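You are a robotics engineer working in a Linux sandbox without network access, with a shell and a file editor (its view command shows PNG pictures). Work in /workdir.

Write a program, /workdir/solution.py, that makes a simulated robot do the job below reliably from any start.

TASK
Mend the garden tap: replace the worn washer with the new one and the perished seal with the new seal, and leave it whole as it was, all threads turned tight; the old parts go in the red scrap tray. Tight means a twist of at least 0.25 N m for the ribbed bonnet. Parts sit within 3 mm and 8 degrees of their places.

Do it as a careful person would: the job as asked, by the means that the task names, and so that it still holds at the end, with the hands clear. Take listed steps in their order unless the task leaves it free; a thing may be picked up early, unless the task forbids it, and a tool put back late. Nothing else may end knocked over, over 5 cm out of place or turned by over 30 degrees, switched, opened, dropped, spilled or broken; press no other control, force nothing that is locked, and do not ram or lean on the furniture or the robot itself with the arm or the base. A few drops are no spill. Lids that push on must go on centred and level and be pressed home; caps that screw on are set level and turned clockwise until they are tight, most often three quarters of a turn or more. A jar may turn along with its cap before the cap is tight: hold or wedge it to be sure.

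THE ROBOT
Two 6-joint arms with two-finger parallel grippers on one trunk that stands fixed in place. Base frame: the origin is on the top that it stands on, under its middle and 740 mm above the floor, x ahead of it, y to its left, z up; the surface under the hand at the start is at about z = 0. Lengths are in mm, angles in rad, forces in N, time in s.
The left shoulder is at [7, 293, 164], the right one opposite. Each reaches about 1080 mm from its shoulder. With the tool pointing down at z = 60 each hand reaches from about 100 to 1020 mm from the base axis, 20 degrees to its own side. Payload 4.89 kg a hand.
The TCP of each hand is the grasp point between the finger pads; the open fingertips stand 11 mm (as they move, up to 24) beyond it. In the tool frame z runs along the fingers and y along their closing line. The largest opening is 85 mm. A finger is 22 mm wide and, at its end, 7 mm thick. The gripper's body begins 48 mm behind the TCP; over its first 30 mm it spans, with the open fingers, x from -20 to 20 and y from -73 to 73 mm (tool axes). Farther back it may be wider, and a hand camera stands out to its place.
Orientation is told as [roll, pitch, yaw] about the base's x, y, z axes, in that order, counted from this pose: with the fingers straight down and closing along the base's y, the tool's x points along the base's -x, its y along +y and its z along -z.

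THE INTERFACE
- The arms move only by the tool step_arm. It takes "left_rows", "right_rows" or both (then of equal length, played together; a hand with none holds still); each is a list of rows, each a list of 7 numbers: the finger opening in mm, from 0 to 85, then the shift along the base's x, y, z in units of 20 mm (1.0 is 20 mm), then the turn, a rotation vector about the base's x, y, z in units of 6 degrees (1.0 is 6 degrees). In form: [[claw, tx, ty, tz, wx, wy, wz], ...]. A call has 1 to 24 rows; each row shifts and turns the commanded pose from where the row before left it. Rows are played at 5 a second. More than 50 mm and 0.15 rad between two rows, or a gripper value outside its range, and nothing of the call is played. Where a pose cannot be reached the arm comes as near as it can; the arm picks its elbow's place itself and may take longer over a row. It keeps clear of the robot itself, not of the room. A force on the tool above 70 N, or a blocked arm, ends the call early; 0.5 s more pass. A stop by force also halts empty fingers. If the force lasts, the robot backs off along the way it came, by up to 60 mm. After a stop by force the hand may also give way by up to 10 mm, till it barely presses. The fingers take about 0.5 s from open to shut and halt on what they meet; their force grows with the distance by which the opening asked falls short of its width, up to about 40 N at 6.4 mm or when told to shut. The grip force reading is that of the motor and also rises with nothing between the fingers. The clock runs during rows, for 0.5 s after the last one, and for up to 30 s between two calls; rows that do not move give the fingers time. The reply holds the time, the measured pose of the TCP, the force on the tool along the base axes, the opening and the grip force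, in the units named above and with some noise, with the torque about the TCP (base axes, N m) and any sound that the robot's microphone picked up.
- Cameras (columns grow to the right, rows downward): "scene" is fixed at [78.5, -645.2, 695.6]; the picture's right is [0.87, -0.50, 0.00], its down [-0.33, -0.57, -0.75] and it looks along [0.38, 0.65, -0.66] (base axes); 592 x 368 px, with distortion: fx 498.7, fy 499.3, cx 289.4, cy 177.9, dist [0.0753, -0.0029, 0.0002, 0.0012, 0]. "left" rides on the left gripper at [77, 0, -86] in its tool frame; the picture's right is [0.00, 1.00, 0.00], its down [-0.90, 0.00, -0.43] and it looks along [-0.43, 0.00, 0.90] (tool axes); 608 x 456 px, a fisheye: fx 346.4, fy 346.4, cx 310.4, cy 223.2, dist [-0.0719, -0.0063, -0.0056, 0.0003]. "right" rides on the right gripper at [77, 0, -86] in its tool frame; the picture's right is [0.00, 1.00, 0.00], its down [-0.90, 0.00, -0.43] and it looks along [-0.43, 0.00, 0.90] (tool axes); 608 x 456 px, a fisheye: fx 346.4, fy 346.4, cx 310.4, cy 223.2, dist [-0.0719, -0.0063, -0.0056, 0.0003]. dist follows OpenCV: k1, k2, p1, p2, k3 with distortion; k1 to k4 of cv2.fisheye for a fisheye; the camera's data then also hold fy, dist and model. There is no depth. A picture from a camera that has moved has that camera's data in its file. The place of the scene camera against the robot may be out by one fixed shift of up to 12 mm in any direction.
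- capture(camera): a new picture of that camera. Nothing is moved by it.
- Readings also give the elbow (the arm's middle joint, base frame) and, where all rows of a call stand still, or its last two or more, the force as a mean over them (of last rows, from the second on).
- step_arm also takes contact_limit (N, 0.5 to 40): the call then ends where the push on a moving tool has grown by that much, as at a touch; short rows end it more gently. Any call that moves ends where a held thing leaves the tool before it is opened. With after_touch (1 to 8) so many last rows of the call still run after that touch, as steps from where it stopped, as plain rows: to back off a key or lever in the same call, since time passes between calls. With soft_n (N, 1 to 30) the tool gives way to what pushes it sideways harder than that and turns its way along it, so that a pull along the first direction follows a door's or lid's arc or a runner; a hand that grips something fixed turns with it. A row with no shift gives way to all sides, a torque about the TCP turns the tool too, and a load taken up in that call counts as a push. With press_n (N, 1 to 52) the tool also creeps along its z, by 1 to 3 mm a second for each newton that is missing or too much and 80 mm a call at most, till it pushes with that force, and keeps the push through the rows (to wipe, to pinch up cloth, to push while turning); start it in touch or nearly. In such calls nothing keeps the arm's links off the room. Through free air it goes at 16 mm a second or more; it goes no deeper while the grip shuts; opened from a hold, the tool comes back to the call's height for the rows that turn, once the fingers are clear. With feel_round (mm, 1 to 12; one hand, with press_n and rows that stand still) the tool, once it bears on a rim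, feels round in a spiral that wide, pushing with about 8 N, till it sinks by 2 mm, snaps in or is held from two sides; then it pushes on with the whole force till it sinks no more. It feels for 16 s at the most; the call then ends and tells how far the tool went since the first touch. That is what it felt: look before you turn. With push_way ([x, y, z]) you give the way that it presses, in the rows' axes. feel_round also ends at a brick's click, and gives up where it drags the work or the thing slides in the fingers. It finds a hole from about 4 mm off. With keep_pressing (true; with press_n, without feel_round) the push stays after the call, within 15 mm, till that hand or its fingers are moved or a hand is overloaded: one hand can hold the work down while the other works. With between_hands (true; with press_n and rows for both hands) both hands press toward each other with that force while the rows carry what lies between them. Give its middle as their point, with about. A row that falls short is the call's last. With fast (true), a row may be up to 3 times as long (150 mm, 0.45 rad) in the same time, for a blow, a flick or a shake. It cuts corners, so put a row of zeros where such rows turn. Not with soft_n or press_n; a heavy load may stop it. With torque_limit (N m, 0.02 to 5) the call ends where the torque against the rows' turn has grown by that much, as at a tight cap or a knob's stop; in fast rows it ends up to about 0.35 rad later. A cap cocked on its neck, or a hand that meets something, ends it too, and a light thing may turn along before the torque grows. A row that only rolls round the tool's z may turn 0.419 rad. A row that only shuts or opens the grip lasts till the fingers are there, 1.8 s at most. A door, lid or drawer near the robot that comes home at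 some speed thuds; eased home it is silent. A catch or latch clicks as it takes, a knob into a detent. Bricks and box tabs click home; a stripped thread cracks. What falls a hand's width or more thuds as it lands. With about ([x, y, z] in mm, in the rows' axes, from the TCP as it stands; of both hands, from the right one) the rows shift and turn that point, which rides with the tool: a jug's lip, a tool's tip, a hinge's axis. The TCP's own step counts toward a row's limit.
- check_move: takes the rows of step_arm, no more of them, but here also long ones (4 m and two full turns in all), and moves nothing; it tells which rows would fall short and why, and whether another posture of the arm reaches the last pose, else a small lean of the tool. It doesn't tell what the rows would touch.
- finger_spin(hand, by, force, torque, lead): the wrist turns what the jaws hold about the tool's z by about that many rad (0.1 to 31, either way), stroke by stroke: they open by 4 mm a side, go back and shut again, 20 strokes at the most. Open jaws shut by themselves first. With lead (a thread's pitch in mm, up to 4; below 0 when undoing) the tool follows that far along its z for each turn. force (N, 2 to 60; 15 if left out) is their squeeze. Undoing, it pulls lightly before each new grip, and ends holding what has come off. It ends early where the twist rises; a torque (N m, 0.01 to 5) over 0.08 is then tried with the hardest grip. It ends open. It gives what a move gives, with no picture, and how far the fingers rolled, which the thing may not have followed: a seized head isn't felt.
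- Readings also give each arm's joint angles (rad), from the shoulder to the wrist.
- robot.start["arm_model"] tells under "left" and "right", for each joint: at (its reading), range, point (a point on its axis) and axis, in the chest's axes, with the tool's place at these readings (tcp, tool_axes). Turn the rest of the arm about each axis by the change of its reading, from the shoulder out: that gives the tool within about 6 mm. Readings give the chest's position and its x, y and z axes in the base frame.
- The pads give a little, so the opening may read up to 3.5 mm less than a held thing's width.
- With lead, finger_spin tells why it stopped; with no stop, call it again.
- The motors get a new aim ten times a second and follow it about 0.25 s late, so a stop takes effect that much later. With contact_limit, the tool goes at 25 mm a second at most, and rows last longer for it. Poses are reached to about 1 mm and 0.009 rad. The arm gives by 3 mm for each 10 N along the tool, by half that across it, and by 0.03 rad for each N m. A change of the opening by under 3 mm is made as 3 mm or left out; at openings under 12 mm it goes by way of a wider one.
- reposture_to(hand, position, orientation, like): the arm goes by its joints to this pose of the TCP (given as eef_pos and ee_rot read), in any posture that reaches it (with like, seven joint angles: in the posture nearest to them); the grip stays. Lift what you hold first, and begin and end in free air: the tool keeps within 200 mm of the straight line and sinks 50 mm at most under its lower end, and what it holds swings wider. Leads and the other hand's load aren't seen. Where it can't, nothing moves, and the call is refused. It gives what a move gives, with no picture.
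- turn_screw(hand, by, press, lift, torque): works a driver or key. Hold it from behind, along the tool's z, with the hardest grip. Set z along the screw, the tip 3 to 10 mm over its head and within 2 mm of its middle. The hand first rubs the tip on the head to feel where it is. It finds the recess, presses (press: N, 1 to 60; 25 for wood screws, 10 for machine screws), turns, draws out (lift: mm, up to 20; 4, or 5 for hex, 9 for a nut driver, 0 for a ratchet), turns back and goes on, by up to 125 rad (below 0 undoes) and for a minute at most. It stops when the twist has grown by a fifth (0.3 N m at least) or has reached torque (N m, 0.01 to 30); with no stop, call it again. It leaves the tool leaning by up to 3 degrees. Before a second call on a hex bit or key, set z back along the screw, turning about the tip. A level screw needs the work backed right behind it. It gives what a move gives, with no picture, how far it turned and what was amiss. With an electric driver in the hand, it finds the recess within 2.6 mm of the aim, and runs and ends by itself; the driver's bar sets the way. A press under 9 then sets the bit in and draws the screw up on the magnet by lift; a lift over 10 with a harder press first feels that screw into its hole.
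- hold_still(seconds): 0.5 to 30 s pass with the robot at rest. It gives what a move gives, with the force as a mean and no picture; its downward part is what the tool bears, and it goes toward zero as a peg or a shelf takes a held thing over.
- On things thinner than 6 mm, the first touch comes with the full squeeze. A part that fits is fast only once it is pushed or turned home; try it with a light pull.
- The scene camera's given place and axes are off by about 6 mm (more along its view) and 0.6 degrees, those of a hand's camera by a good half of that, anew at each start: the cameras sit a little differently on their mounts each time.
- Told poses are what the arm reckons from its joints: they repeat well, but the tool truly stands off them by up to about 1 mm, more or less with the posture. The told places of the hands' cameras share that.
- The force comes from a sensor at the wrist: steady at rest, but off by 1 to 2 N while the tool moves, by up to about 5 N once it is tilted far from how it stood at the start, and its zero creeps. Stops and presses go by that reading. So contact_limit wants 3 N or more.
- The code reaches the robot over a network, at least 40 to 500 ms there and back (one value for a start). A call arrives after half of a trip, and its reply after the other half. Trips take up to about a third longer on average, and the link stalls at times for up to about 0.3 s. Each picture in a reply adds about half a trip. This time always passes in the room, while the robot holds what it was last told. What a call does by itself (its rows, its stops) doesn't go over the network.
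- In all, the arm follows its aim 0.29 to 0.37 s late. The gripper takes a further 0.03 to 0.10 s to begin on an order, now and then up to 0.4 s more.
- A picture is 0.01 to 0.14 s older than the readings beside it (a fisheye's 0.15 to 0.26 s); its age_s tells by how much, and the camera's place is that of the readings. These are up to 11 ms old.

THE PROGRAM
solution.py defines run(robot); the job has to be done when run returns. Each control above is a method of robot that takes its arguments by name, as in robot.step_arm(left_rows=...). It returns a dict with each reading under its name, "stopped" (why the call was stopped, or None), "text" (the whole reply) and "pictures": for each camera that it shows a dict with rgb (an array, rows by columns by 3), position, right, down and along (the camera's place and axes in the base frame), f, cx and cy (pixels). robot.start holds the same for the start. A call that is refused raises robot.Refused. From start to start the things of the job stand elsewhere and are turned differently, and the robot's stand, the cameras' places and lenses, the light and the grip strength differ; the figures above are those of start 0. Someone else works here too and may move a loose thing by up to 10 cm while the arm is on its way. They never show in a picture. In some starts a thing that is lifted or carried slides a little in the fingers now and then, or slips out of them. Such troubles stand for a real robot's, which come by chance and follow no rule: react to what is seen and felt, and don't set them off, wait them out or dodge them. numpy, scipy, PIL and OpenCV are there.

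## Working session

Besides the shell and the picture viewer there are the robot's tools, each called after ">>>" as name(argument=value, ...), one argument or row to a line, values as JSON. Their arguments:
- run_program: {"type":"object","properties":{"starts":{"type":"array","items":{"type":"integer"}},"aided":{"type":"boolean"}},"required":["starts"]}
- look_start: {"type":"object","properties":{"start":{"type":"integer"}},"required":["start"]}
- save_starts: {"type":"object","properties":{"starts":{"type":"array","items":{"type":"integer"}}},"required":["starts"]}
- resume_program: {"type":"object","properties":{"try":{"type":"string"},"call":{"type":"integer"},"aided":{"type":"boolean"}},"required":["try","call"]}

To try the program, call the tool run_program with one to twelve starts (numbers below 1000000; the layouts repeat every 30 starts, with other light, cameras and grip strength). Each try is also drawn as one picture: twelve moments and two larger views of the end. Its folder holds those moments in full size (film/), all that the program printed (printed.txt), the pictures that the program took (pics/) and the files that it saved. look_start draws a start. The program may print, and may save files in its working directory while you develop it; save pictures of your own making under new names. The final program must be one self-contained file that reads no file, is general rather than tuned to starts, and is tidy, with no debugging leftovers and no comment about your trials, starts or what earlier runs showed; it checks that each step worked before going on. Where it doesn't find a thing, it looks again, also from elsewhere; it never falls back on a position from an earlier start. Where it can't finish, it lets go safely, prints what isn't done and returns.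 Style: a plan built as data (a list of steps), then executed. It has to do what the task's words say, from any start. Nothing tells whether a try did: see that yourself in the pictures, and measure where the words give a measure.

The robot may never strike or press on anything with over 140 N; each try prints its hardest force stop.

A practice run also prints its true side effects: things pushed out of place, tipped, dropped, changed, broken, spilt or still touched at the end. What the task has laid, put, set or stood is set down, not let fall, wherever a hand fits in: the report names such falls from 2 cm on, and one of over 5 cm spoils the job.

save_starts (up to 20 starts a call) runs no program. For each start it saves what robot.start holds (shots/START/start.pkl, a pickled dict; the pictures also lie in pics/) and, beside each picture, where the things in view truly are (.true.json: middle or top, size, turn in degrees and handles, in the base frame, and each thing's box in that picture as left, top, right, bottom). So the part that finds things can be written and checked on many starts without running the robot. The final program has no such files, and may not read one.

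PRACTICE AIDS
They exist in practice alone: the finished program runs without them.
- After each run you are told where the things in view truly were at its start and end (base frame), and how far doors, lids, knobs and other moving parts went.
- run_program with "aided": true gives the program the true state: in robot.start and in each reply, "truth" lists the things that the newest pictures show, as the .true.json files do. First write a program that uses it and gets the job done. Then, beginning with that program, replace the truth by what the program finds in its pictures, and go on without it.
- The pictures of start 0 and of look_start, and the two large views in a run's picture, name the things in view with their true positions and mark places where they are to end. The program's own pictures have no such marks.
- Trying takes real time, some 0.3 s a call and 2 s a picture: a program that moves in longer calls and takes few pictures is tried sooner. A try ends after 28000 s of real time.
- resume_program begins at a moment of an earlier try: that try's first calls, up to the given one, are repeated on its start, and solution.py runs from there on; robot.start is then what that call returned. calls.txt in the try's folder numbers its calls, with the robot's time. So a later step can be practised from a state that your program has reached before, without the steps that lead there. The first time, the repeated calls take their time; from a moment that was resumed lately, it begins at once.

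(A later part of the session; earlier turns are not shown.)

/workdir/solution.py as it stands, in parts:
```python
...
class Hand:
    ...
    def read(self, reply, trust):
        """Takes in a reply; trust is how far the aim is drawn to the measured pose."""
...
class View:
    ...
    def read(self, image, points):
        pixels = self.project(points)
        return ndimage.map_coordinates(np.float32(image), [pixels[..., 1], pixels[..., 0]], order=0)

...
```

```bash
cd /workdir && sed -n 1200,1803p solution.py
```

```text
    def take_by_wall(self, seal, flats=0.0):
        """Feels for what a seal lies on, with one finger inside it, and shuts on its wall where that stands highest.

        On the board it may lie under the pipe; there the hand can reach in aslant."""
        def astride(way, yaw, slant):
            lean = tipped(unit(yaw), slant) if slant else self.lean_at(seal.foot)
            tip = seal.foot + 14 * unit(way) - 9 * slant * unit(yaw) + 7 * abs(slant) * UP
            penalty = 3 * abs(yaw) + 3000 * seal.axis @ unit(way) + 1000 * sideways(lean, yaw) + 2000 * abs(slant)
            return penalty, pose(tip + fingertip(seal.opening) * lean, yaw, lean)

        hand, on_board = self.hand, self.floor_at(seal.foot) == BOARD_TOP
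        slants, hand.opening = (0.0, LEAN_CAMERA_DOWN, -LEAN_CAMERA_DOWN) if on_board else (0.0,), seal.opening
        goal = self.choose([astride(way, yaw, slant) for way in flats + FLAT * (np.arange(12) + 0.5)
                            for yaw in self.yaws(seal.foot, way + np.pi / 2, np.pi) for slant in slants], seal)
        back, seal.place = 50 * leaning(goal[4:]).apply(UP) if on_board else 25 * UP, "lost"
        if not on_board and self.crowding([goal], seal)[0] < 300:
            self.align(shifted(goal, 20 * UP))
        elif not self.feel_down(shifted(goal, back), seal):
            self.descend(shifted(goal, 8 * UP))
        if self.descend(shifted(goal, -12 * UP), slow=20.0):
            hand.lift(0.5)
        if self.grasp(seal):
            self.held_foot[1] = np.sign(self.held_foot[1]) * (seal.shape.middle - seal.shape.cord)
        hand.move(shifted(hand.aim, back), step=5.0)
        self.check_hold()
        return self.held is seal

    def free_spots(self, count):
        """Bare places near the tap with room for the hand all round, the best first."""
        def lack(have, want):
            return 10 * np.maximum(want - have, 0.0)

        def away(point):
            return np.linalg.norm(GRID - at(point, 0.0), axis=2)

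        cost = away(self.tap) + lack(self.free, 52) + lack(self.room, 80)
        cost += lack(away(self.base), 290) + lack(GRID[..., 0], 120)
        taken = [part.foot for part in self.parts.values() if part.place == "bench"]
        for point, distance in [(foot, 85) for foot in taken] + [(self.bobbin, 110), (self.tray, 125), (self.tap, 105)]:
            cost += lack(away(point), distance)
        for _ in range(count):
            spot = GRID[np.unravel_index(np.argmin(cost), cost.shape)].copy()
            cost += lack(away(spot), 80)
            yield spot

    def over(self, spot):
        """Carries the held part over a spot; gives the pose that sets it down there."""
        options = [(5 * abs(yaw), self.carrying(spot, yaw, self.lean_at(spot))) for yaw in self.yaws(spot)]
        goal = self.choose(options, self.held)
        self.go(at_height(goal, self.cruise()))
        return goal

    def set_down(self, goal, place):
        self.go(shifted(goal, 22 * UP), rest=0)
        if not self.descend(shifted(goal, -20 * UP), slow=23.0):
            raise Trouble(f"the {self.held.name} met nothing to stand on")
        if isinstance(self.held.shape, Ring):
            self.hand.lift(1.5)
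        self.release(place)

    def ways_down(self, spot):
        """Options for setting the held part down: upright, or else so that it can be gripped aslant next."""
        part, flip = self.held, np.pi * (self.held_axis[0] < 0)
        back, next_lean = (LEAN_CAMERA_UP, LEAN_CAMERA_DOWN) if flip else (LEAN_CAMERA_DOWN, LEAN_CAMERA_UP)
        least = tilt_of(self.held_axis) - back
        for tilt in [max(rest, least) for rest in part.shape.rests if least - 0.2 < rest < 2.0] or [np.pi]:
            for yaw in self.yaws(spot, every=FLAT):
                foot, axis = at(spot, part.shape.rise(tilt)), tipped(unit(yaw + flip), tilt)
                down = self.carrying(foot, yaw, axis)
                again = [self.aslant(part, foot, axis, yaw + flip, next_lean, yaw)] if tilt > 0.3 else []
                inwards = sum(leaning(goal[4:]).apply(UP) @ -unit(bearing(spot - self.base)) for goal in [down] + again)
                yield 3000 * tilt + 5 * abs(yaw) + 150 * inwards + apart(spot, self.tap), down, *again

    def put_aside(self):
        """Sets the held part down on a bare spot of the bench."""
        part, spots = self.held, list(self.free_spots(8))
        for _ in range(4):
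            options = [(penalty + 15 * rank, *goals) for rank, spot in enumerate(spots)
                       for penalty, *goals in self.ways_down(spot)]
            goal = self.choose(options, part)
            self.go(at_height(goal, self.cruise()))
            view, (foot, axis) = self.look(), self.in_hand()
            spot = spots.pop(np.argmin([apart(spot, foot) for spot in spots]))
            things = np.any([view.mask(colour) for colour in ("warm", "red", "blue", "green")], axis=0)
            things &= ~grow(view.covered(part.shape.pieces(foot, axis, view.origin)), 12)
            if np.mean([view.read(things, spot + radius * ROUND) for radius in range(4, 40, 6)]) < 0.03:
                self.set_down(goal, "bench")
                return
        raise Trouble("no bare spot was found")

    def put_in_tray(self, offset):
        """Carries the held part over the tray, looks where that is now, sets the part down and sees that it stays."""
        part = self.held
        for _ in range(3):
            goal = self.over(self.tray + offset * unit(self.tray_way))
            views = chain([self.look()], self.views_from([(self.tray, 0.0)] + VANTAGES + MORE_VANTAGES))
            found = next(filter(None, map(tray_in, views)), None)
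            if found is None:
                break
            moved = apart(found[0], self.tray)
            self.tray, self.tray_way = found[0], self.tray_way + wrap(found[1] - self.tray_way, np.pi)
            if moved < 5:
                self.set_down(goal, "tray")
                self.go(pose(at(part.foot, 120.0), self.hand.aim[3]))
                if not self.sight(part):
                    self.search(part)
                return
        raise Trouble("the scrap tray is not to be seen")


# ------------------------------------------------------------------------------------- repair

class Repair(Handling):
    """The steps of the job. Each looks at how things stand first, so it can be run again."""

    def stow_left_arm(self):
        """Raises the left hand high and swings the arm inwards, which takes its shoulder away from the tray."""
        left = Hand(self.robot, "left")
        left.move(at_height(left.aim, max(left.aim[2], 480.0)))
        left.move(pose((500, 300, 600), 0.0))
        left.move(pose((300, -10, 950), -0.85, tipped(-unit(-0.85), 1.9)))
        if left.point[2] < 600:
            raise Trouble("the left arm is still in the way")

    def standing(self, views, shape, z):
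        """Where the views agree that a shape stands at height z, clear of the tall things; or None."""
        fits = [fit for view in views for fit in candidates(view, shape, z)]
        return agreed([fit for fit in fits if sample(self.room, fit.foot)[0] > 0], 6)

    def survey(self):
        """Finds the tap, learns how the camera sits by looking at it from all sides, and finds the rest."""
        wheel, washer, seal = (self.parts[name] for name in ("handwheel", "new washer", "new seal"))
        views, foot = [], None
        for view in self.views_from(VANTAGES + MORE_VANTAGES):
            views.append(view)
            if len(views) >= len(VANTAGES):
                foot = agreed([fit for seen in views for fit in candidates(seen, WHEEL, wheel.seat)], 16)
                if foot is not None:
                    break
        if foot is None:
            raise Trouble("the tap is not to be seen")
        for height, yaw in [(300, 0.0), (205, 0.0), (205, -1.57), (205, 1.57), (205, 3.14), (300, 3.14)]:
            self.go(pose(at(foot, height), yaw))
            views.append(self.look())
        for blurs in [(7.0, 3.0, 1.2), (1.2,)]:
            fits = [Fit([view], WHEEL, foot, blurs=blurs) for view in views]
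            fits = [fit for fit in fits if fit.merit > 0.85 and fit.seen > 0.85]
            if len(fits) < 5:
                raise Trouble("the handwheel does not show clearly")
            self.mount, self.tap = calibrate(fits, self.mount)
            foot = at(self.tap, wheel.seat)
            for view in views:
                view.remount(self.mount)
        for part in filter(self.on_tap, self.parts.values()):
            part.foot = at(self.tap, part.seat)
        self.heading = board_heading(views, at(self.tap, BOARD_TOP), BOARD_ENDS, BOARD_HALF_WIDTH)
        self.home = wrap(self.heading - np.pi / 2, np.pi)
        self.across = self.home - np.pi / 2
        self.chart(views)
        more = self.views_from(MORE_VANTAGES)
        while views[-1] is not None:
            trays = list(filter(None, map(tray_in, views)))
            feet = [self.standing(views, washer.shape, 0.0), self.standing(views, seal.shape, BOBBIN_SEAT)]
            if trays and all(foot is not None for foot in feet):
                (self.tray, self.tray_way), (washer.foot, seal.foot), self.bobbin = trays[-1], feet, feet[1]
                return
            views.append(next(more, None))
        raise Trouble("the tray, the new washer or the new seal is not to be seen")

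    # -- stripping the tap

    def take_off(self, name):
        """Pulls a part straight up off the tap and stands it on the bench."""
        part = self.parts[name]
        if part.place == "lost" and not self.on_tap(part):
            self.search(part)
        if part.place != "bench":
            self.fetch(part)
            self.put_aside()

    def stroke(self):
        """The two ends of the longest turn that the wrist can make on the bonnet."""
        bonnet = self.parts["bonnet"]
        middle, point = self.mid_yaw(self.tap), at(self.tap, bonnet.seat + bonnet.grip)
        for low, high in [(-2.65, 2.55), (0.0, 2.55), (-2.65, -1.3), (1.0, 2.55)]:
            ends = [pose(point, middle + angle) for angle in np.linspace(low, high, 12)]
            if self.hand.reaches(*self.route(ends[0]), *ends[1:]):
                return middle + low, middle + high
        raise Trouble("the wrist has no room to turn the bonnet")

    def unscrew_bonnet(self):
        """Turns the bonnet stroke by stroke, with a light pull, until it comes up freely."""
        bonnet, hand = self.parts["bonnet"], self.hand
        if bonnet.place != "tap":
            self.take_off("bonnet")
            return
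        low, high = self.stroke()
        if not self.grasp_in_tap(bonnet, low):
            raise Trouble("the bonnet could not be gripped")
        start = hand.aim[2]
        for turned in np.arange(high - low, 50.0, high - low):
            idle = hand.force[2]
            hand.lift(1.5)
            hand.roll(high - low, LEAD * (high - low), rest=2)
            if turned > 15 and hand.force[2] > idle - 3.5:
                hand.lift(4.0, rest=2)
                if hand.force[2] > idle - 6.0:
                    break
            hand.grip(bonnet.opening - 6, rows=1)
            hand.move(pose(at(self.tap, start + LEAD * min(turned, 30.0)), hand.aim[3]))
            hand.roll(low - hand.aim[3])
            hand.grip(0.0, rows=1)
        self.draw_out()
        self.put_aside()

    def scrap_worn_washer(self):
        washer = self.parts["worn washer"]
        if washer.place == "lost" and not self.on_tap(washer):
            self.search(washer)
        if washer.place != "tray":
            self.fetch(washer)
            self.put_in_tray(30.0)
        if washer.place != "tray":
            raise Trouble("the worn washer is not in the tray")

    # -- seals: they can only be held by their wall, so one side must first stand proud of the post they are on

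    def sides(self):
        """Three yaws for looking at the neck; one that has the red tray behind it comes last."""
        yaws = [self.home, self.across, self.home + np.pi / 2]
        return sorted(yaws, key=lambda yaw: apart(self.tap + 60 * unit(yaw), self.tray) < 75)

    def on_neck(self, seal):
        """Looks whether the seal is round the neck, and notes how."""
        views = []
        self.rise()
        self.hand.opening = 46.0
        for yaw in sorted(self.sides()[:2], key=lambda yaw: abs(yaw - self.hand.aim[3])):
            self.go(pose(at(self.tap, 165.0), yaw))
            views.append(self.look())
        guesses = [(seal.foot, seal.axis), (at(self.tap, SEAL_SEAT), UP), (at(self.tap, NECK_RIM + 2), UP)]
        guesses += [(at(self.tap, 97.0), tipped(unit(angle), 0.4)) for angle in np.arange(4) * np.pi / 2]
        fits, neck = [], NECK.pieces(self.tap, UP, None)
        for foot, axis in guesses:
            fits.append(Fit(views, seal.shape, foot, axis, (*LEVEL, UP), LEVEL, neck, blurs=(5.0, 2.5, 1.5)))
            if fits[-1].merit > 0.95:
                break
        fit = max(fits, key=lambda fit: fit.merit)
        seal.foot, seal.axis, seal.place = fit.foot, fit.axis, "tap"
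        if fit.merit < 0.7 or apart(fit.foot, self.tap) >= 9:
            self.lose(seal, self.tap)
        return seal.place == "tap"

    def yaw_along(self, axis):
        """The yaw nearest to `across` whose fingers close at right angles to the way an axis leans."""
        yaw = self.across + wrap(bearing(axis) - self.across, np.pi) * (tilt_of(axis) > 0.1)
        return yaw + np.pi * (yaw < self.mid_yaw(self.tap) - 2.7)

    def level_seal(self, seal):
        """Takes a slanting seal from outside, levels it round the neck and lets it down on its seat."""
        def holding(centre, slant, clearance=16.0):
            axis = leaning(lean_of(seal.axis) * (slant - upright)).apply(UP)
            return pose(centre + clearance * axis, self.yaw_along(seal.axis), axis)

        hand = self.hand
        for upright in (0.0, 0.5, 1.0):
            if hand.reaches(holding(seal.foot, 1.0, 55.0), holding(seal.foot - 3 * UP, 1.0)):
                break
        self.go(holding(seal.foot, 1.0, 55.0))
        self.align(holding(seal.foot, 1.0))
        hand.grip(33.0, rows=3)
        poses = [holding(at(self.tap + (seal.foot - self.tap) * slant ** 2, seal.foot[2] + 3 - 2 * slant), slant)
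                 for slant in np.linspace(1, 0, 7)]
        hand.play(poses + poses[-1:])
        hand.touches(at_height(hand.aim, 109.5), limit=5.0)
        hand.grip(44.0)
        hand.lift(40.0, step=15.0)

    def press_seal(self, yaw):
        """Presses a seal on to its seat with the fingertips; gives the TCP's height there."""
        self.hand.opening = 31.0
        self.align(pose(at(self.tap, 130.0), yaw))
        self.descend(at_height(self.hand.aim, 110.0), limit=8.0, slow=20.0)
        return self.hand.point[2]

    def raise_old_seal(self):
        """Lifts the seal from outside with the fingertips and leaves it aslant on the neck's rim."""
        seal, hand, over = self.parts["old seal"], self.hand, pose(at(self.tap, 0.0), self.across)
        level = np.clip(self.press_seal(self.across) - 114.9, -1.0, 1.0)
        hand.opening = 46.0
        hand.move(at_height(over, 120.0), rest=1)
        self.align(at_height(over, 109.8 + level))
        hand.grip(33.0, rows=3)
        centre, low, hang = at(self.tap, 100.5 + level), unit(self.heading), 19.8
        hand.move(at_height(hand.aim, centre[2] + hang), step=3.0)
        centre = at(hand.aim, centre[2])
        slants = [(OFF_NECK * share ** 2, tipped(low, 0.44 * share)) for share in np.linspace(0, 1, 7)[1:]]
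        hand.play([pose(centre + aside * low + hang * axis, self.across, axis) for aside, axis in slants])
        hand.lift(-1.5, rest=1)
        hand.grip(44.0)
        hand.lift(30.0)
        seal.foot, seal.axis, seal.place = at(self.tap + 2.5 * low, seal.loose), tipped(low, 0.5), "lost"

    def pinch_old_seal(self):
        """Leans the hand, feels for the rim with a corner of a fingertip and nips the seal's raised side over it."""
        seal, hand, low, side = self.parts["old seal"], self.hand, unit(self.heading), unit(self.home)
        axis, edge = tipped(side, 0.44), tipped(side, 0.44 + np.pi / 2)
        corner = at(self.tap - NIP * low + 2.2 * side, NECK_RIM)
        goal = pose(corner - 11 * edge + fingertip(44.0) * axis, self.home, axis)
        self.align(shifted(goal, 14 * UP))
        if not self.descend(shifted(goal, -5 * UP), slow=10.0):
            return
        hand.move(shifted(hand.aim, (fingertip(5.0) - fingertip(44.0)) * axis + 0.4 * UP), rest=1)
        if self.grasp(seal):
            self.held_foot, self.held_axis = hand.turn.inv().apply([at(self.tap + 3 * low, NECK_RIM) - hand.point, UP])
            hand.move(shifted(hand.aim, 6 * UP + low), step=3.0)
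            hand.move(shifted(hand.aim, 20 * UP + low), step=7.0)
            self.check_hold()

    def scrap_old_seal(self):
        seal = self.parts["old seal"]
        for _ in range(8):
            if seal.place == "lost" and not (self.on_tap(seal) and self.on_neck(seal)):
                self.locate(seal)
            if seal.place == "tray":
                return
            if seal.place == "bench":
                self.take_by_wall(seal)
            else:
                if seal.foot[2] > SEAL_SEAT + 4.5:
                    self.level_seal(seal)
                self.raise_old_seal()
                self.pinch_old_seal()
            if self.held:
                self.put_in_tray(-24.0)
        raise Trouble("the old seal is not in the tray")

    def find_new_seal(self):
        """Notes how the new seal lies; gives the direction of the bobbin's plate if it is still on that, or None."""
        seal = self.parts["new seal"]
        views = self.locate(seal)
        if not self.on_bobbin(seal):
            return None
        self.bobbin = at(seal.foot, BOBBIN_SEAT)
        return board_heading(views, at(seal.foot, BOBBIN_PLATE), (-30, 30), 30)

    def raise_new_seal(self):
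        """Leaves the new seal aslant on its bobbin; the worn washer stands in it meanwhile, so it cannot fly off."""
        seal, washer, hand = self.parts["new seal"], self.parts["worn washer"], self.hand
        if washer.place != "bench" or apart(washer.foot, self.bobbin) > 6:
            self.fetch(washer)
        flats = self.find_new_seal()
        if flats is None:
            self.recover()
            return
        if self.held:
            self.set_down(self.over(at(self.bobbin, BOBBIN_TOP)), "bench")
        lean, hand.opening = self.lean_at(self.bobbin), 46.0
        goal = self.choose([(5 * abs(yaw) + 4000 * sideways(lean, yaw), pose(self.bobbin + 17 * lean, yaw, lean))
                            for yaw in self.yaws(self.bobbin, flats, FLAT)], seal)
        hand.opening = seal.opening
        highs = [unit(goal[3] + turn + skew) for turn in (0, np.pi) for skew in (-FLAT / 2, FLAT / 2)]
        walls = [(3 * abs(yaw) - 5000 * lean @ high, pose(self.bobbin + 11 * high + 25 * lean, yaw, lean))
                 for high in highs for yaw in self.yaws(self.bobbin, bearing(high) + np.pi / 2, np.pi)]
        wall = self.choose(walls, seal)
        high, hand.opening = unit(bearing(wall[:3] - 25 * lean - self.bobbin)), 46.0
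        self.align(shifted(goal, 45 * UP))
        if self.descend(goal, limit=4.0, slow=2.0):
            raise Trouble("the fingers do not get down beside the new seal")
        hand.grip(33.0, rows=3)
        hand.lift(4.5, step=2.0)
        hand.move(shifted(hand.aim, -4 * high), step=2.0, rest=1)
        hand.grip(44.0)
        hand.lift(45.0, step=15.0)

    def take_new_seal(self):
        seal = self.parts["new seal"]
        for _ in range(6):
            flats = self.find_new_seal()
            if flats is not None and tilt_of(seal.axis) < 0.07:
                self.raise_new_seal()
                self.scrap_worn_washer()
            elif self.take_by_wall(seal, flats or 0.0):
                return
        raise Trouble("the new seal could not be picked up")

    def hooking(self, yaw, height):
        """The pose that holds a seal over the neck, its far side low, and the direction of that side."""
        far = unit(yaw + np.pi / 2) * np.sign(self.held_foot[1])
        return self.carrying(at(self.tap + 2.5 * far, height), yaw, tipped(far, 0.35)), far

    def gauge_held_seal(self):
        """Notes how the seal sits in the fingers, turning until it shows clearly."""
        best, hand = 0.75, self.hand
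        for yaw in self.sides():
            self.go(self.hooking(yaw, 130.0)[0])
            shifts = hand.turn.apply(LEVEL)
            fit = Fit([self.look()], self.held.shape, *self.in_hand(), shifts, LEVEL, blurs=(6.0, 3.0, 1.5))
            if fit.merit > best:
                best = fit.merit
                self.held_foot, self.held_axis = hand.turn.inv().apply([fit.foot - hand.point, fit.axis])
            if best > 0.9:
                break

    def shakes_off(self, twist):
        """Lets go of a seal on the neck, twisting the fingers; if it stays wedged on one, it is held again."""
        seal, hand = self.held, self.hand
        if twist:
            hand.grip(13.0)
            hand.play([shifted(hand.aim, 0 * UP, twist * share) for share in (0.5, 1, 1, 0, -1, -1, 0)])
        self.release("tap", opening=13.0)
        hand.grip(0.0)
        if hand.width > 2.5:
            self.held, seal.place = seal, "hand"
        return self.held is None

    def hang_new_seal(self):
        """Hooks the seal's far side over the neck and lets go of it, so that it slants away from the arm's base."""
        seal, hand = self.parts["new seal"], self.hand
        if self.on_tap(seal) and self.on_neck(seal):
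            return
        self.take_new_seal()
        self.gauge_held_seal()
        inwards = self.hooking(self.home, 112.0)[1] @ (self.tap - self.base) < 0
        goal, far = self.hooking(self.home + np.pi * inwards, 112.0)
        for twist in (0.0, 0.25, 0.35, 0.35):
            self.align(goal)
            self.descend(shifted(goal, -16 * UP), slow=16.0)
            hand.move(shifted(hand.aim, -far), rest=1)
            if self.shakes_off(twist):
                break
        seal.foot, seal.axis = at(self.tap + far, seal.loose), tipped(far, 0.45)
        if self.held or not self.on_neck(seal):
            raise Trouble("the new seal is not on the neck")

    def seat_new_seal(self):
        """Lays the seal flat; the new washer's stem keeps it from flying off meanwhile."""
        seal, slack = self.parts["new seal"], 1.0
        for _ in range(8):
            if not self.on_neck(seal):
                self.take_off("new washer")
                self.hang_new_seal()
                self.drop_in("new washer")
            elif seal.foot[2] > SEAL_SEAT + 4.5:
                self.level_seal(seal)
            elif seal.foot[2] > SEAL_SEAT + 1.6 * slack or tilt_of(seal.axis) > 0.08 * slack:
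                self.press_seal(self.home + wrap(bearing(seal.axis) + np.pi / 2 - self.home, np.pi))
                slack = min(slack + 0.3, 1.6)
            else:
                self.drop_in("new washer")
                return
        raise Trouble("the new seal does not lie flat on its seat")

    # -- closing the tap

    def offer(self, yaw, rest, slack):
        """Lowers the held part into the tap until it rests with its foot at about this height."""
        entry = max(self.tap_top() + 6, rest + 20)
        for shift in [np.zeros(3)] + [1.3 * unit(angle) for angle in yaw + np.array([0, 2, 1, 3]) * np.pi / 2]:
            self.align(self.carrying(at(self.tap + shift, entry), yaw))
            met = self.descend(self.carrying(at(self.tap + shift, rest - 7), yaw), limit=4.0)
            height = self.in_hand()[0][2]
            if met and height < rest + slack:
                return
            entry = height + 5
        trouble = Trouble(f"the {self.held.name} does not go into its place")
        if height < self.tap_top() - 8:
            self.release("lost")
        raise trouble

    def as_it_was(self):
        """The yaw that turns the held part as it sat in the tap."""
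        middle = self.mid_yaw(self.tap)
        return np.clip(middle + wrap(-self.held.twist - middle), middle - 2.9, middle + 2.9)

    def drop_in(self, name):
        part = self.parts[name]
        if part.place != "tap":
            self.fetch(part)
            self.offer(self.home if name == "new washer" else self.as_it_was(), part.seat, 2.5)
            self.release("tap")

    def screw_on_bonnet(self):
        """Runs the bonnet down its thread stroke by stroke, then tightens it in small steps."""
        bonnet, hand = self.parts["bonnet"], self.hand
        low, high = self.stroke()
        seated = bonnet.seat + bonnet.grip
        if bonnet.place != "tap":
            self.fetch(bonnet)
            self.offer(high, bonnet.loose, 3.0)
            hand.lift(-1.0)
        elif not self.grasp_in_tap(bonnet, high):
            raise Trouble("the bonnet could not be gripped")
        for _ in range(int(45 / (high - low)) + 1):
            swing = 0.39 if hand.aim[2] > seated + 1.8 else 0.22
            if not hand.roll(low - hand.aim[3], LEAD * (low - hand.aim[3]), swing, rest=1, torque_limit=0.12):
                break
            hand.grip(bonnet.opening - 6, rows=1)
            hand.roll(high - low)
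            hand.grip(0.0, rows=1)
        height = hand.point[2]
        hand.grip(bonnet.opening - 6, rows=1)
        hand.move(pose(at(self.tap, seated), hand.aim[3]))
        hand.roll(max(low + 1.5 - hand.aim[3], 0.01))
        hand.grip(0.0)
        twists = []
        while len(twists) < 25 and sum(twist > TIGHT for twist in twists) < 2:
            hand.roll(-0.05)
            twists.append(hand.torque[2])
        self.release("tap")
        if max(twists) < TIGHT or height > seated + 2.5:
            raise Trouble("the bonnet is not down and tight")

    def push_home(self, force, lowest):
        """Pushes down in small steps, up to a force or a height; tells whether something snapped in."""
        hand = self.hand
        while "snap" not in hand.text and hand.force[2] < force and hand.aim[2] > lowest:
            hand.lift(-2.5, rest=1)
        snapped = "snap" in hand.text
        hand.move(at_height(hand.aim, hand.point[2]))
        return snapped

    def press_on_handwheel(self):
        """Pushes the handwheel on as it is held, and harder with the fingertips if that is not enough."""
        wheel = self.parts["handwheel"]
        if wheel.place != "tap":
            self.fetch(wheel)
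            self.offer(self.as_it_was(), wheel.loose, 13.0)
            snapped = self.push_home(28.0, wheel.seat + wheel.grip - 14)
            self.release("tap")
            if snapped:
                return
        self.hand.opening = 10.0
        top = pose(at(self.tap, wheel.seat + WHEEL.height + fingertip(10.0)), self.across)
        self.align(shifted(top, 18 * UP))
        self.descend(shifted(top, -4 * UP), limit=5.0)
        if not self.push_home(52.0, top[2] - 24):
            raise Trouble("the handwheel did not snap on")

    def stand_clear(self):
        self.rise()
        self.hand.opening = 85.0
        self.go(pose(at(self.tap, 260.0), self.home))

    def recover(self):
        """After a step went wrong: lifts the hand clear and stands anything held on the bench."""
        self.rise()
        if self.held:
            self.put_aside()

    def let_go(self):
        """The last resort: lowers anything still held until it touches, and opens the jaws there."""
        if self.held:
            self.descend(shifted(self.hand.aim, -(self.in_hand()[0][2] + 9) * UP))
            self.release("lost")
        self.rise()


# --------------------------------------------------------------------------------------- plan

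TRIES = 6
PLAN = [
    ("move the left arm out of the way", Repair.stow_left_arm),
    ("find the tap, the tray and the new parts", Repair.survey),
    ("pull off the handwheel", Repair.take_off, "handwheel"),
    ("unscrew the bonnet", Repair.unscrew_bonnet),
    ("lift out the spindle", Repair.take_off, "spindle"),
    ("take out the worn washer and ease the new seal up on its bobbin", Repair.raise_new_seal),
    ("put the worn washer in the scrap tray", Repair.scrap_worn_washer),
    ("put the perished seal in the scrap tray", Repair.scrap_old_seal),
    ("hang the new seal on the neck", Repair.hang_new_seal),
    ("put in the new washer", Repair.drop_in, "new washer"),
    ("lay the new seal on its seat", Repair.seat_new_seal),
    ("put the spindle back", Repair.drop_in, "spindle"),
    ("screw the bonnet on tight", Repair.screw_on_bonnet),
    ("press the handwheel on", Repair.press_on_handwheel),
    ("take the hand clear", Repair.stand_clear),
]


def attempt(action, *arguments):
    """Runs an action; gives what went wrong, or None."""
    try:
        action(*arguments)
    except Exception as trouble:
        return str(trouble) or type(trouble).__name__
    return None


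def run(robot):
    repair = Repair(robot)
    for index, (title, action, *arguments) in enumerate(PLAN):
        for _ in range(TRIES):
            trouble = attempt(action, repair, *arguments)
            if trouble is None:
                break
            print(f"{title}: {trouble}")
            if attempt(repair.recover):
                attempt(repair.let_go)
        else:
            print("Not done:", "; ".join(step[0] for step in PLAN[index:]))
            return
    print("The tap is mended.")
```

```bash
cd /workdir && cp solution.py final_v5.py && rm -rf src_v5 && cp -r src src_v5 && python - <<'E'
import ast,re,collections
src=open('solution.py').read()
t=ast.parse(src)
names=collections.Counter(re.findall(r'[A-Za-z_][A-Za-z_0-9]*',src))
defs=[n.name for n in ast.walk(t) if isinstance(n,(ast.FunctionDef,ast.ClassDef))]
for n in t.body:
    if isinstance(n,ast.Assign):
        for x in ast.walk(n.targets[0]):
            if isinstance(x,ast.Name): defs.append(x.id)
    if isinstance(n,(ast.Import,ast.ImportFrom)):
        defs+= [a.asname or a.name for a in n.names]
print([d for d in defs if names[d]<2])
# unused locals
for f in ast.walk(t):
    if isinstance(f,ast.FunctionDef):
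        st={x.id for x in ast.walk(f) if isinstance(x,ast.Name) and isinstance(x.ctx,ast.Store)}
        ld={x.id for x in ast.walk(f) if isinstance(x,ast.Name) and isinstance(x.ctx,ast.Load)}
        u=st-ld-{'_'}
        if u: print(f.name,u)
import builtins,symtable
glob=set(defs)|set(dir(builtins))
def walk(tb):
    for s in tb.get_symbols():
        if s.is_global() and s.is_referenced() and s.get_name() not in glob: print('undefined',tb.get_name(),s.get_name())
    for c in tb.get_children(): walk(c)
walk(symtable.symtable(src,'s','exec'))
E
ls runs | tail -5; ls runs/070*; md5sum solution.py final_v5.py
```

```text
['__post_init__']
undefined top angle
086_start473
086_start476
086_start479
087_start473
088_start459
runs/070_start348:
calls.txt
film.png
printed.txt
solution.py

runs/070_start349:
calls.txt
film.png
printed.txt
solution.py

runs/070_start352:
calls.txt
film.png
printed.txt
solution.py

runs/070_start355:
calls.txt
film.png
printed.txt
solution.py

runs/070_start356:
calls.txt
film.png
printed.txt
solution.py

runs/070_start357:
calls.txt
film.png
printed.txt
solution.py

runs/070_start359:
calls.txt
film.png
printed.txt
solution.py

runs/070_start360:
calls.txt
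film.png
printed.txt
solution.py

runs/070_start366:
calls.txt
film.png
printed.txt
solution.py

runs/070_start369:
calls.txt
film.png
printed.txt
solution.py

runs/070_start371:
calls.txt
film.png
printed.txt
solution.py

runs/070_start380:
calls.txt
film.png
printed.txt
solution.py
83140ed1bbb832a3b3ddaacd0fbc4730  solution.py
83140ed1bbb832a3b3ddaacd0fbc4730  final_v5.py
```

>>> run_program(
  starts=[480,483,485,488,490,492,494,497,501,503,506,509],
)

```text
start 480: the program ran to its end; ended at 551 s after 329 calls; force stops 0; side effects: none; picture: runs/089_start480/film.png
truly, at the start (base frame, mm): new washer middle [427.0, -39.0, 16.0], turned 81.0 degrees; new seal middle [307.0, -209.0, 21.0], turned -127.0 degrees; brass spindle middle [268.0, -50.0, 125.0], turned -90.0 degrees; ribbed bonnet middle [268.0, -50.0, 110.0], turned -90.0 degrees; blue handwheel middle [268.0, -50.0, 152.0], turned -90.0 degrees; perished seal middle [268.0, -50.0, 90.0], turned -90.0 degrees; tap scrap top [288.0, 200.0, 4.0], turned -90.0 degrees; garden tap leaflet middle [560.0, -97.0, 133.0], turned -92.0 degrees; red scrap tray middle [288.0, 200.0, 11.0], turned -90.0 degrees; lid middle [678.0, 430.0, 153.0], turned -90.0 degrees; steel parts dish middle [648.0, -570.0, 21.0], turned -90.0 degrees
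truly, at the end (base frame, mm): 
hang the new seal on the neck: the new seal slipped out of the fingers
hang the new seal on the neck: no pose for the new seal is in reach
hang the new seal on the neck: the arm did not get there
hang the new seal on the neck: the arm did not get there
hang the new seal on the neck: the arm did not get there
hang the new seal on the neck: the arm did not get there
Not done: hang the new seal on the neck; put in the new washer; lay the new seal on its seat; put the spindle back; screw the bonnet on tight; press the handwheel on; take the hand clear

start 483: the program ran to its end; ended at 559 s after 330 calls; force stops 0; side effects: none; picture: runs/089_start483/film.png
truly, at the start (base frame, mm): new washer middle [141.0, -212.0, 16.0], turned 103.0 degrees; new seal middle [321.0, -153.0, 21.0], turned -57.0 degrees; brass spindle middle [218.0, -100.0, 125.0], turned -90.0 degrees; ribbed bonnet middle [218.0, -100.0, 110.0], turned -90.0 degrees; blue handwheel middle [218.0, -100.0, 152.0], turned -90.0 degrees; perished seal middle [218.0, -100.0, 90.0], turned -90.0 degrees; tap scrap top [238.0, 150.0, 4.0], turned -90.0 degrees; garden tap leaflet middle [513.0, -86.0, 133.0], turned -94.0 degrees; steel parts dish middle [598.0, -620.0, 21.0], turned -90.0 degrees; single bobbin block middle [321.0, -153.0, 11.0], turned -57.0 degrees; lid middle [628.0, 380.0, 153.0], turned -90.0 degrees
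truly, at the end (base frame, mm): new seal middle [218.0, -100.0, 90.0], turned -173.0 degrees; ribbed bonnet middle [218.0, -100.0, 110.0], turned -55.0 degrees; blue handwheel middle [218.0, -100.0, 152.0], turned -90.0 degrees; worn washer middle [238.0, 179.0, 20.0], turned 0.0 degrees; perished seal middle [239.0, 125.0, 6.0], turned 121.0 degrees; tap scrap top [238.0, 149.0, 4.0], turned -90.0 degrees; single bobbin block middle [321.0, -153.0, 11.0], turned -57.0 degrees; garden tap leaflet middle [513.0, -86.0, 133.0], turned -94.0 degrees; red scrap tray middle [238.0, 149.0, 11.0], turned -90.0 degrees
The tap is mended.

start 485: the program ran to its end; ended at 610 s after 315 calls; force stops 0; side effects: none; picture: runs/089_start485/film.png
truly, at the start (base frame, mm): new washer middle [347.0, -120.0, 16.0], turned 162.0 degrees; new seal middle [209.0, -248.0, 21.0], turned -114.0 degrees; brass spindle middle [268.0, -100.0, 125.0], turned -90.0 degrees; ribbed bonnet middle [268.0, -100.0, 110.0], turned -90.0 degrees; blue handwheel middle [268.0, -100.0, 152.0], turned -90.0 degrees; perished seal middle [268.0, -100.0, 90.0], turned -90.0 degrees; tap scrap top [288.0, 150.0, 4.0], turned -90.0 degrees; garden tap leaflet middle [566.0, -129.0, 133.0], turned -106.0 degrees; steel parts dish middle [648.0, -620.0, 21.0], turned -90.0 degrees
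truly, at the end (base frame, mm): new washer middle [267.0, -100.0, 104.0], turned -140.0 degrees; new seal middle [268.0, -100.0, 90.0], turned 93.0 degrees; ribbed bonnet middle [268.0, -100.0, 110.0], turned -57.0 degrees; blue handwheel middle [268.0, -100.0, 152.0], turned -90.0 degrees; worn washer middle [288.0, 179.0, 20.0], turned -46.0 degrees; perished seal middle [287.0, 125.0, 6.0], turned 120.0 degrees; tap scrap top [288.0, 150.0, 4.0], turned -90.0 degrees; single bobbin block middle [209.0, -249.0, 11.0], turned -114.0 degrees; garden tap leaflet middle [566.0, -129.0, 133.0], turned -106.0 degrees; red scrap tray middle [288.0, 150.0, 11.0], turned -90.0 degrees
The tap is mended.

start 488: the program ran to its end; ended at 601 s after 319 calls; force stops 0; side effects: none; picture: runs/089_start488/film.png
truly, at the start (base frame, mm): new washer middle [48.0, -92.0, 16.0], turned -116.0 degrees; new seal middle [286.0, -181.0, 21.0], turned -78.0 degrees; brass spindle middle [268.0, 0.0, 125.0], turned -90.0 degrees; ribbed bonnet middle [268.0, 0.0, 110.0], turned -90.0 degrees; blue handwheel middle [268.0, 0.0, 152.0], turned -90.0 degrees; perished seal middle [268.0, 0.0, 90.0], turned -90.0 degrees; tap scrap top [288.0, 250.0, 4.0], turned -90.0 degrees; lid middle [678.0, 480.0, 153.0], turned -90.0 degrees; penetrating oil can middle [678.0, 480.0, 81.0], turned -90.0 degrees; garden tap leaflet middle [534.0, -80.0, 133.0], turned -103.0 degrees
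truly, at the end (base frame, mm): new seal middle [268.0, 0.0, 90.0], turned 162.0 degrees; brass spindle middle [268.0, 0.0, 125.0], turned -90.0 degrees; ribbed bonnet middle [268.0, 0.0, 110.0], turned -49.0 degrees; blue handwheel middle [268.0, 0.0, 152.0], turned -90.0 degrees; worn washer middle [288.0, 280.0, 20.0], turned 0.0 degrees; perished seal middle [288.0, 226.0, 6.0], turned 45.0 degrees; tap scrap top [288.0, 250.0, 4.0], turned -90.0 degrees; single bobbin block middle [290.0, -178.0, 11.0], turned -78.0 degrees; garden tap leaflet middle [534.0, -80.0, 133.0], turned -103.0 degrees; red scrap tray middle [288.0, 250.0, 11.0], turned -90.0 degrees
The tap is mended.

start 490: the program ran to its end; ended at 548 s after 324 calls; force stops 0; side effects: none; picture: runs/089_start490/film.png
truly, at the start (base frame, mm): new washer middle [179.0, -56.0, 16.0], turned 91.0 degrees; new seal middle [282.0, -223.0, 21.0], turned -98.0 degrees; brass spindle middle [268.0, -50.0, 125.0], turned -90.0 degrees; ribbed bonnet middle [268.0, -50.0, 110.0], turned -90.0 degrees; blue handwheel middle [268.0, -50.0, 152.0], turned -90.0 degrees; perished seal middle [268.0, -50.0, 90.0], turned -90.0 degrees; tap scrap top [288.0, 200.0, 4.0], turned -90.0 degrees; garden tap leaflet middle [524.0, -55.0, 133.0], turned -86.0 degrees; lid middle [678.0, 430.0, 153.0], turned -90.0 degrees; steel parts dish middle [648.0, -570.0, 21.0], turned -90.0 degrees; red scrap tray middle [288.0, 200.0, 11.0], turned -90.0 degrees
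truly, at the end (base frame, mm): new washer middle [268.0, -50.0, 104.0], turned 31.0 degrees; new seal middle [268.0, -50.0, 90.0], turned -167.0 degrees; ribbed bonnet middle [268.0, -50.0, 110.0], turned -53.0 degrees; blue handwheel middle [268.0, -51.0, 152.0], turned -90.0 degrees; worn washer middle [288.0, 228.0, 20.0], turned 0.0 degrees; perished seal middle [288.0, 174.0, 6.0], turned 120.0 degrees; tap scrap top [288.0, 200.0, 4.0], turned -90.0 degrees; garden tap leaflet middle [524.0, -55.0, 133.0], turned -86.0 degrees; single bobbin block middle [288.0, -225.0, 11.0], turned -98.0 degrees; red scrap tray middle [288.0, 200.0, 11.0], turned -90.0 degrees
The tap is mended.

start 492: the program ran to its end; ended at 523 s after 320 calls; force stops 0; side effects: none; picture: runs/089_start492/film.png
truly, at the start (base frame, mm): new washer middle [359.0, -17.0, 16.0], turned -109.0 degrees; new seal middle [387.0, -167.0, 21.0], turned -63.0 degrees; brass spindle middle [268.0, 0.0, 125.0], turned -90.0 degrees; ribbed bonnet middle [268.0, 0.0, 110.0], turned -90.0 degrees; blue handwheel middle [268.0, 0.0, 152.0], turned -90.0 degrees; perished seal middle [268.0, 0.0, 90.0], turned -90.0 degrees; tap scrap top [288.0, 250.0, 4.0], turned -90.0 degrees; garden tap leaflet middle [598.0, 31.0, 133.0], turned -94.0 degrees; lid middle [678.0, 480.0, 153.0], turned -90.0 degrees; single bobbin block middle [387.0, -167.0, 11.0], turned -63.0 degrees; penetrating oil can middle [678.0, 480.0, 81.0], turned -90.0 degrees; red scrap tray middle [288.0, 250.0, 11.0], turned -90.0 degrees
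truly, at the end (base frame, mm): new washer middle [268.0, 0.0, 104.0], turned -34.0 degrees; new seal middle [268.0, -1.0, 90.0], turned -149.0 degrees; brass spindle middle [268.0, 1.0, 125.0], turned -90.0 degrees; ribbed bonnet middle [268.0, 0.0, 110.0], turned -60.0 degrees; blue handwheel middle [268.0, 1.0, 152.0], turned -90.0 degrees; worn washer middle [288.0, 279.0, 20.0], turned 0.0 degrees; perished seal middle [288.0, 226.0, 6.0], turned 120.0 degrees; tap scrap top [288.0, 250.0, 4.0], turned -90.0 degrees; single bobbin block middle [392.0, -168.0, 11.0], turned -63.0 degrees; red scrap tray middle [288.0, 250.0, 11.0], turned -90.0 degrees; garden tap leaflet middle [598.0, 31.0, 133.0], turned -94.0 degrees
The tap is mended.

start 494: the program ran to its end; ended at 560 s after 324 calls; force stops 0; side effects: none; picture: runs/089_start494/film.png
truly, at the start (base frame, mm): new washer middle [472.0, -76.0, 16.0], turned 128.0 degrees; new seal middle [305.0, -138.0, 21.0], turned -90.0 degrees; ribbed bonnet middle [268.0, 0.0, 110.0], turned -90.0 degrees; blue handwheel middle [268.0, 0.0, 152.0], turned -90.0 degrees; perished seal middle [268.0, 0.0, 90.0], turned -90.0 degrees; tap scrap top [288.0, 250.0, 4.0], turned -90.0 degrees; garden tap leaflet middle [611.0, -72.0, 133.0], turned -87.0 degrees; lid middle [678.0, 480.0, 153.0], turned -90.0 degrees; single bobbin block middle [305.0, -138.0, 11.0], turned -90.0 degrees; penetrating oil can middle [678.0, 480.0, 81.0], turned -90.0 degrees
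truly, at the end (base frame, mm): new washer middle [268.0, 0.0, 104.0], turned 156.0 degrees; new seal middle [268.0, 0.0, 90.0], turned -173.0 degrees; ribbed bonnet middle [268.0, 0.0, 110.0], turned -63.0 degrees; blue handwheel middle [268.0, -1.0, 152.0], turned -90.0 degrees; worn washer middle [289.0, 278.0, 20.0], turned 0.0 degrees; perished seal middle [289.0, 223.0, 6.0], turned 120.0 degrees; tap scrap top [288.0, 250.0, 4.0], turned -90.0 degrees; single bobbin block middle [310.0, -139.0, 11.0], turned -89.0 degrees; red scrap tray middle [288.0, 250.0, 11.0], turned -90.0 degrees; garden tap leaflet middle [611.0, -72.0, 133.0], turned -87.0 degrees
The tap is mended.

start 497: the program ran to its end; ended at 551 s after 442 calls; force stops 0; side effects: none; picture: runs/089_start497/film.png
truly, at the start (base frame, mm): new washer middle [94.0, -210.0, 16.0], turned -29.0 degrees; new seal middle [220.0, -211.0, 21.0], turned -91.0 degrees; ribbed bonnet middle [218.0, -50.0, 110.0], turned -90.0 degrees; blue handwheel middle [218.0, -50.0, 152.0], turned -90.0 degrees; perished seal middle [218.0, -50.0, 90.0], turned -90.0 degrees; tap scrap top [238.0, 200.0, 4.0], turned -90.0 degrees; garden tap leaflet middle [502.0, -177.0, 133.0], turned -96.0 degrees; steel parts dish middle [598.0, -570.0, 21.0], turned -90.0 degrees; lid middle [628.0, 430.0, 153.0], turned -90.0 degrees
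truly, at the end (base frame, mm): new washer middle [94.0, -210.0, 16.0], turned -29.0 degrees; new seal middle [220.0, -211.0, 21.0], turned -91.0 degrees; brass spindle middle [416.0, -78.0, 28.0], turned -47.0 degrees; ribbed bonnet middle [129.0, -104.0, 19.0], turned 122.0 degrees; blue handwheel middle [320.0, -24.0, 11.0], turned -30.0 degrees; worn washer middle [218.0, -50.0, 104.0], turned -90.0 degrees; perished seal middle [218.0, -50.0, 90.0], turned -90.0 degrees; tap scrap top [238.0, 200.0, 4.0], turned -90.0 degrees; garden tap leaflet middle [502.0, -177.0, 133.0], turned -96.0 degrees; single bobbin block middle [220.0, -211.0, 11.0], turned -91.0 degrees
lift out the spindle: the spindle slipped out of the fingers
lift out the spindle: the spindle is not to be seen
lift out the spindle: the spindle is not to be seen
lift out the spindle: the spindle is not to be seen
lift out the spindle: the spindle is not to be seen
lift out the spindle: the spindle is not to be seen
Not done: lift out the spindle; take out the worn washer and ease the new seal up on its bobbin; put the worn washer in the scrap tray; put the perished seal in the scrap tray; hang the new seal on the neck; put in the new washer; lay the new seal on its seat; put the spindle back; screw the bonnet on tight; press the handwheel on; take the hand clear

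start 501: the program ran to its end; ended at 552 s after 294 calls; force stops 0; side effects: none; picture: runs/089_start501/film.png
truly, at the start (base frame, mm): new washer middle [247.0, -236.0, 16.0], turned -34.0 degrees; new seal middle [262.0, -102.0, 21.0], turned -108.0 degrees; ribbed bonnet middle [218.0, 50.0, 110.0], turned -90.0 degrees; blue handwheel middle [218.0, 50.0, 152.0], turned -90.0 degrees; perished seal middle [218.0, 50.0, 90.0], turned -90.0 degrees; tap scrap top [238.0, 300.0, 4.0], turned -90.0 degrees; lid middle [628.0, 530.0, 153.0], turned -90.0 degrees; penetrating oil can middle [628.0, 530.0, 81.0], turned -90.0 degrees; garden tap leaflet middle [487.0, 31.0, 133.0], turned -97.0 degrees
truly, at the end (base frame, mm): new seal middle [218.0, 50.0, 90.0], turned 126.0 degrees; ribbed bonnet middle [218.0, 50.0, 110.0], turned -41.0 degrees; blue handwheel middle [218.0, 49.0, 152.0], turned -90.0 degrees; worn washer middle [236.0, 325.0, 20.0], turned -1.0 degrees; perished seal middle [239.0, 278.0, 6.0], turned 46.0 degrees; tap scrap top [235.0, 297.0, 4.0], turned -90.0 degrees; single bobbin block middle [266.0, -100.0, 11.0], turned -108.0 degrees; garden tap leaflet middle [487.0, 31.0, 133.0], turned -97.0 degrees; red scrap tray middle [235.0, 297.0, 11.0], turned -90.0 degrees
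The tap is mended.

start 503: the program ran to its end; ended at 555 s after 318 calls; force stops 0; side effects: none; picture: runs/089_start503/film.png
truly, at the start (base frame, mm): new washer middle [136.0, -169.0, 16.0], turned 34.0 degrees; new seal middle [307.0, -70.0, 21.0], turned -68.0 degrees; ribbed bonnet middle [268.0, 50.0, 110.0], turned -90.0 degrees; blue handwheel middle [268.0, 50.0, 152.0], turned -90.0 degrees; perished seal middle [268.0, 50.0, 90.0], turned -90.0 degrees; tap scrap top [288.0, 300.0, 4.0], turned -90.0 degrees; garden tap leaflet middle [552.0, 52.0, 133.0], turned -108.0 degrees; lid middle [678.0, 530.0, 153.0], turned -90.0 degrees; red scrap tray middle [288.0, 300.0, 11.0], turned -90.0 degrees; single bobbin block middle [307.0, -70.0, 11.0], turned -68.0 degrees
truly, at the end (base frame, mm): new washer middle [268.0, 50.0, 104.0], turned 121.0 degrees; new seal middle [268.0, 50.0, 90.0], turned -130.0 degrees; ribbed bonnet middle [268.0, 50.0, 110.0], turned -46.0 degrees; blue handwheel middle [268.0, 49.0, 152.0], turned -89.0 degrees; worn washer middle [289.0, 329.0, 20.0], turned 0.0 degrees; perished seal middle [288.0, 274.0, 6.0], turned 106.0 degrees; tap scrap top [288.0, 300.0, 4.0], turned -90.0 degrees; single bobbin block middle [307.0, -70.0, 11.0], turned -68.0 degrees; garden tap leaflet middle [552.0, 52.0, 133.0], turned -108.0 degrees; red scrap tray middle [288.0, 300.0, 11.0], turned -90.0 degrees
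The tap is mended.

start 506: the program ran to its end; ended at 631 s after 332 calls; force stops 0; side effects: none; picture: runs/089_start506/film.png
truly, at the start (base frame, mm): new washer middle [318.0, 2.0, 16.0], turned -125.0 degrees; new seal middle [357.0, -163.0, 21.0], turned -65.0 degrees; brass spindle middle [218.0, -100.0, 125.0], turned -90.0 degrees; ribbed bonnet middle [218.0, -100.0, 110.0], turned -90.0 degrees; blue handwheel middle [218.0, -100.0, 152.0], turned -90.0 degrees; perished seal middle [218.0, -100.0, 90.0], turned -90.0 degrees; tap scrap top [238.0, 150.0, 4.0], turned -90.0 degrees; garden tap leaflet middle [548.0, -19.0, 133.0], turned -97.0 degrees; lid middle [628.0, 380.0, 153.0], turned -90.0 degrees; steel parts dish middle [598.0, -620.0, 21.0], turned -90.0 degrees; penetrating oil can middle [628.0, 380.0, 81.0], turned -90.0 degrees
truly, at the end (base frame, mm): new washer middle [218.0, -99.0, 104.0], turned -34.0 degrees; new seal middle [218.0, -100.0, 90.0], turned 39.0 degrees; brass spindle middle [218.0, -100.0, 125.0], turned -96.0 degrees; ribbed bonnet middle [218.0, -100.0, 110.0], turned -51.0 degrees; blue handwheel middle [218.0, -100.0, 152.0], turned -90.0 degrees; worn washer middle [238.0, 178.0, 20.0], turned 0.0 degrees; perished seal middle [239.0, 124.0, 6.0], turned 59.0 degrees; tap scrap top [237.0, 148.0, 4.0], turned -90.0 degrees; single bobbin block middle [355.0, -162.0, 11.0], turned -66.0 degrees; red scrap tray middle [237.0, 148.0, 11.0], turned -90.0 degrees; garden tap leaflet middle [548.0, -19.0, 133.0], turned -97.0 degrees
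The tap is mended.

start 509: the program ran to its end; ended at 572 s after 324 calls; force stops 0; side effects: none; picture: runs/089_start509/film.png
truly, at the start (base frame, mm): new washer middle [397.0, -203.0, 16.0], turned 33.0 degrees; new seal middle [238.0, -329.0, 21.0], turned -128.0 degrees; brass spindle middle [218.0, -150.0, 125.0], turned -90.0 degrees; ribbed bonnet middle [218.0, -150.0, 110.0], turned -90.0 degrees; blue handwheel middle [218.0, -150.0, 152.0], turned -90.0 degrees; perished seal middle [218.0, -150.0, 90.0], turned -90.0 degrees; tap scrap top [311.0, -141.0, 4.0], turned 85.0 degrees; garden tap leaflet middle [578.0, -84.0, 133.0], turned -82.0 degrees; single bobbin block middle [238.0, -329.0, 11.0], turned -128.0 degrees; red scrap tray middle [311.0, -141.0, 11.0], turned 85.0 degrees; steel parts dish middle [598.0, -670.0, 21.0], turned -90.0 degrees
truly, at the end (base frame, mm): new washer middle [218.0, -150.0, 104.0], turned 122.0 degrees; new seal middle [218.0, -149.0, 90.0], turned 99.0 degrees; brass spindle middle [218.0, -150.0, 125.0], turned -89.0 degrees; ribbed bonnet middle [218.0, -150.0, 110.0], turned -85.0 degrees; blue handwheel middle [218.0, -150.0, 152.0], turned -90.0 degrees; worn washer middle [313.0, -110.0, 20.0], turned -29.0 degrees; perished seal middle [308.0, -166.0, 6.0], turned 45.0 degrees; tap scrap top [311.0, -141.0, 4.0], turned 85.0 degrees; red scrap tray middle [311.0, -141.0, 11.0], turned 85.0 degrees; single bobbin block middle [238.0, -328.0, 11.0], turned -128.0 degrees; garden tap leaflet middle [578.0, -84.0, 133.0], turned -82.0 degrees
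The tap is mended.
```

```bash
cd /workdir && md5sum solution.py final_v5.py && ls runs/089_start480 runs/089_start497 && ls runs/089_start480/pics | wc -l && ls runs/089_start497/pics | wc -l && tail -n 90 runs/089_start480/calls.txt | cut -c1-220; df -h /workdir | tail -1
```

```text
83140ed1bbb832a3b3ddaacd0fbc4730  solution.py
83140ed1bbb832a3b3ddaacd0fbc4730  final_v5.py
runs/089_start480:
calls.txt
film
film.png
pics
printed.txt
solution.py

runs/089_start497:
calls.txt
film
film.png
pics
printed.txt
solution.py
80
236
240 473.4 s capture
241 478.9 s step_arm
242 479.3 s check_move
243 483.6 s step_arm
244 484.0 s capture
245 487.5 s step_arm
246 488.0 s check_move
247 490.5 s step_arm
248 491.9 s step_arm
249 496.0 s step_arm
250 500.6 s step_arm
251 502.4 s step_arm
252 505.0 s step_arm
253 505.4 s check_move
254 505.8 s check_move
255 506.2 s check_move
256 506.8 s check_move
257 507.1 s check_move
258 507.6 s check_move
259 507.9 s check_move
260 508.3 s check_move
261 508.7 s check_move
262 509.1 s check_move
263 509.5 s check_move
264 510.0 s check_move
265 510.4 s check_move
266 510.7 s check_move
267 511.2 s check_move
268 511.5 s check_move
269 512.0 s check_move
270 512.3 s check_move
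271 512.7 s check_move
272 513.2 s check_move
273 513.6 s check_move
274 514.1 s check_move
275 514.5 s check_move
276 514.8 s check_move
277 515.2 s check_move
278 515.7 s check_move
279 516.1 s check_move
280 516.4 s check_move
281 516.8 s check_move
282 517.2 s check_move
283 517.5 s check_move
284 517.9 s check_move
285 518.4 s check_move
286 518.7 s check_move
287 519.2 s check_move
288 519.5 s check_move
289 519.9 s check_move
290 520.3 s check_move
291 520.7 s check_move
292 521.1 s check_move
293 521.5 s check_move
294 521.9 s check_move
295 522.3 s check_move
296 522.7 s check_move
297 523.1 s check_move
298 523.4 s check_move
299 523.9 s check_move
300 524.2 s check_move
301 524.6 s check_move
302 525.0 s check_move
303 525.3 s check_move
304 525.8 s check_move
305 526.2 s check_move
306 526.5 s check_move
307 526.9 s check_move
308 527.2 s check_move
309 527.7 s check_move
310 528.1 s check_move
311 528.7 s check_move
312 529.1 s check_move
313 530.3 s step_arm
314 532.9 s step_arm
315 534.5 s step_arm
316 535.9 s step_arm
317 537.1 s step_arm
318 538.3 s step_arm
319 539.5 s step_arm
320 540.6 s step_arm
321 541.8 s step_arm
322 543.0 s step_arm
323 544.1 s step_arm
324 545.2 s step_arm
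325 546.4 s step_arm
326 547.5 s step_arm
327 548.8 s step_arm
328 549.9 s step_arm
329 551.1 s step_arm
/dev/vda        252G   14G   68G  17% /
```

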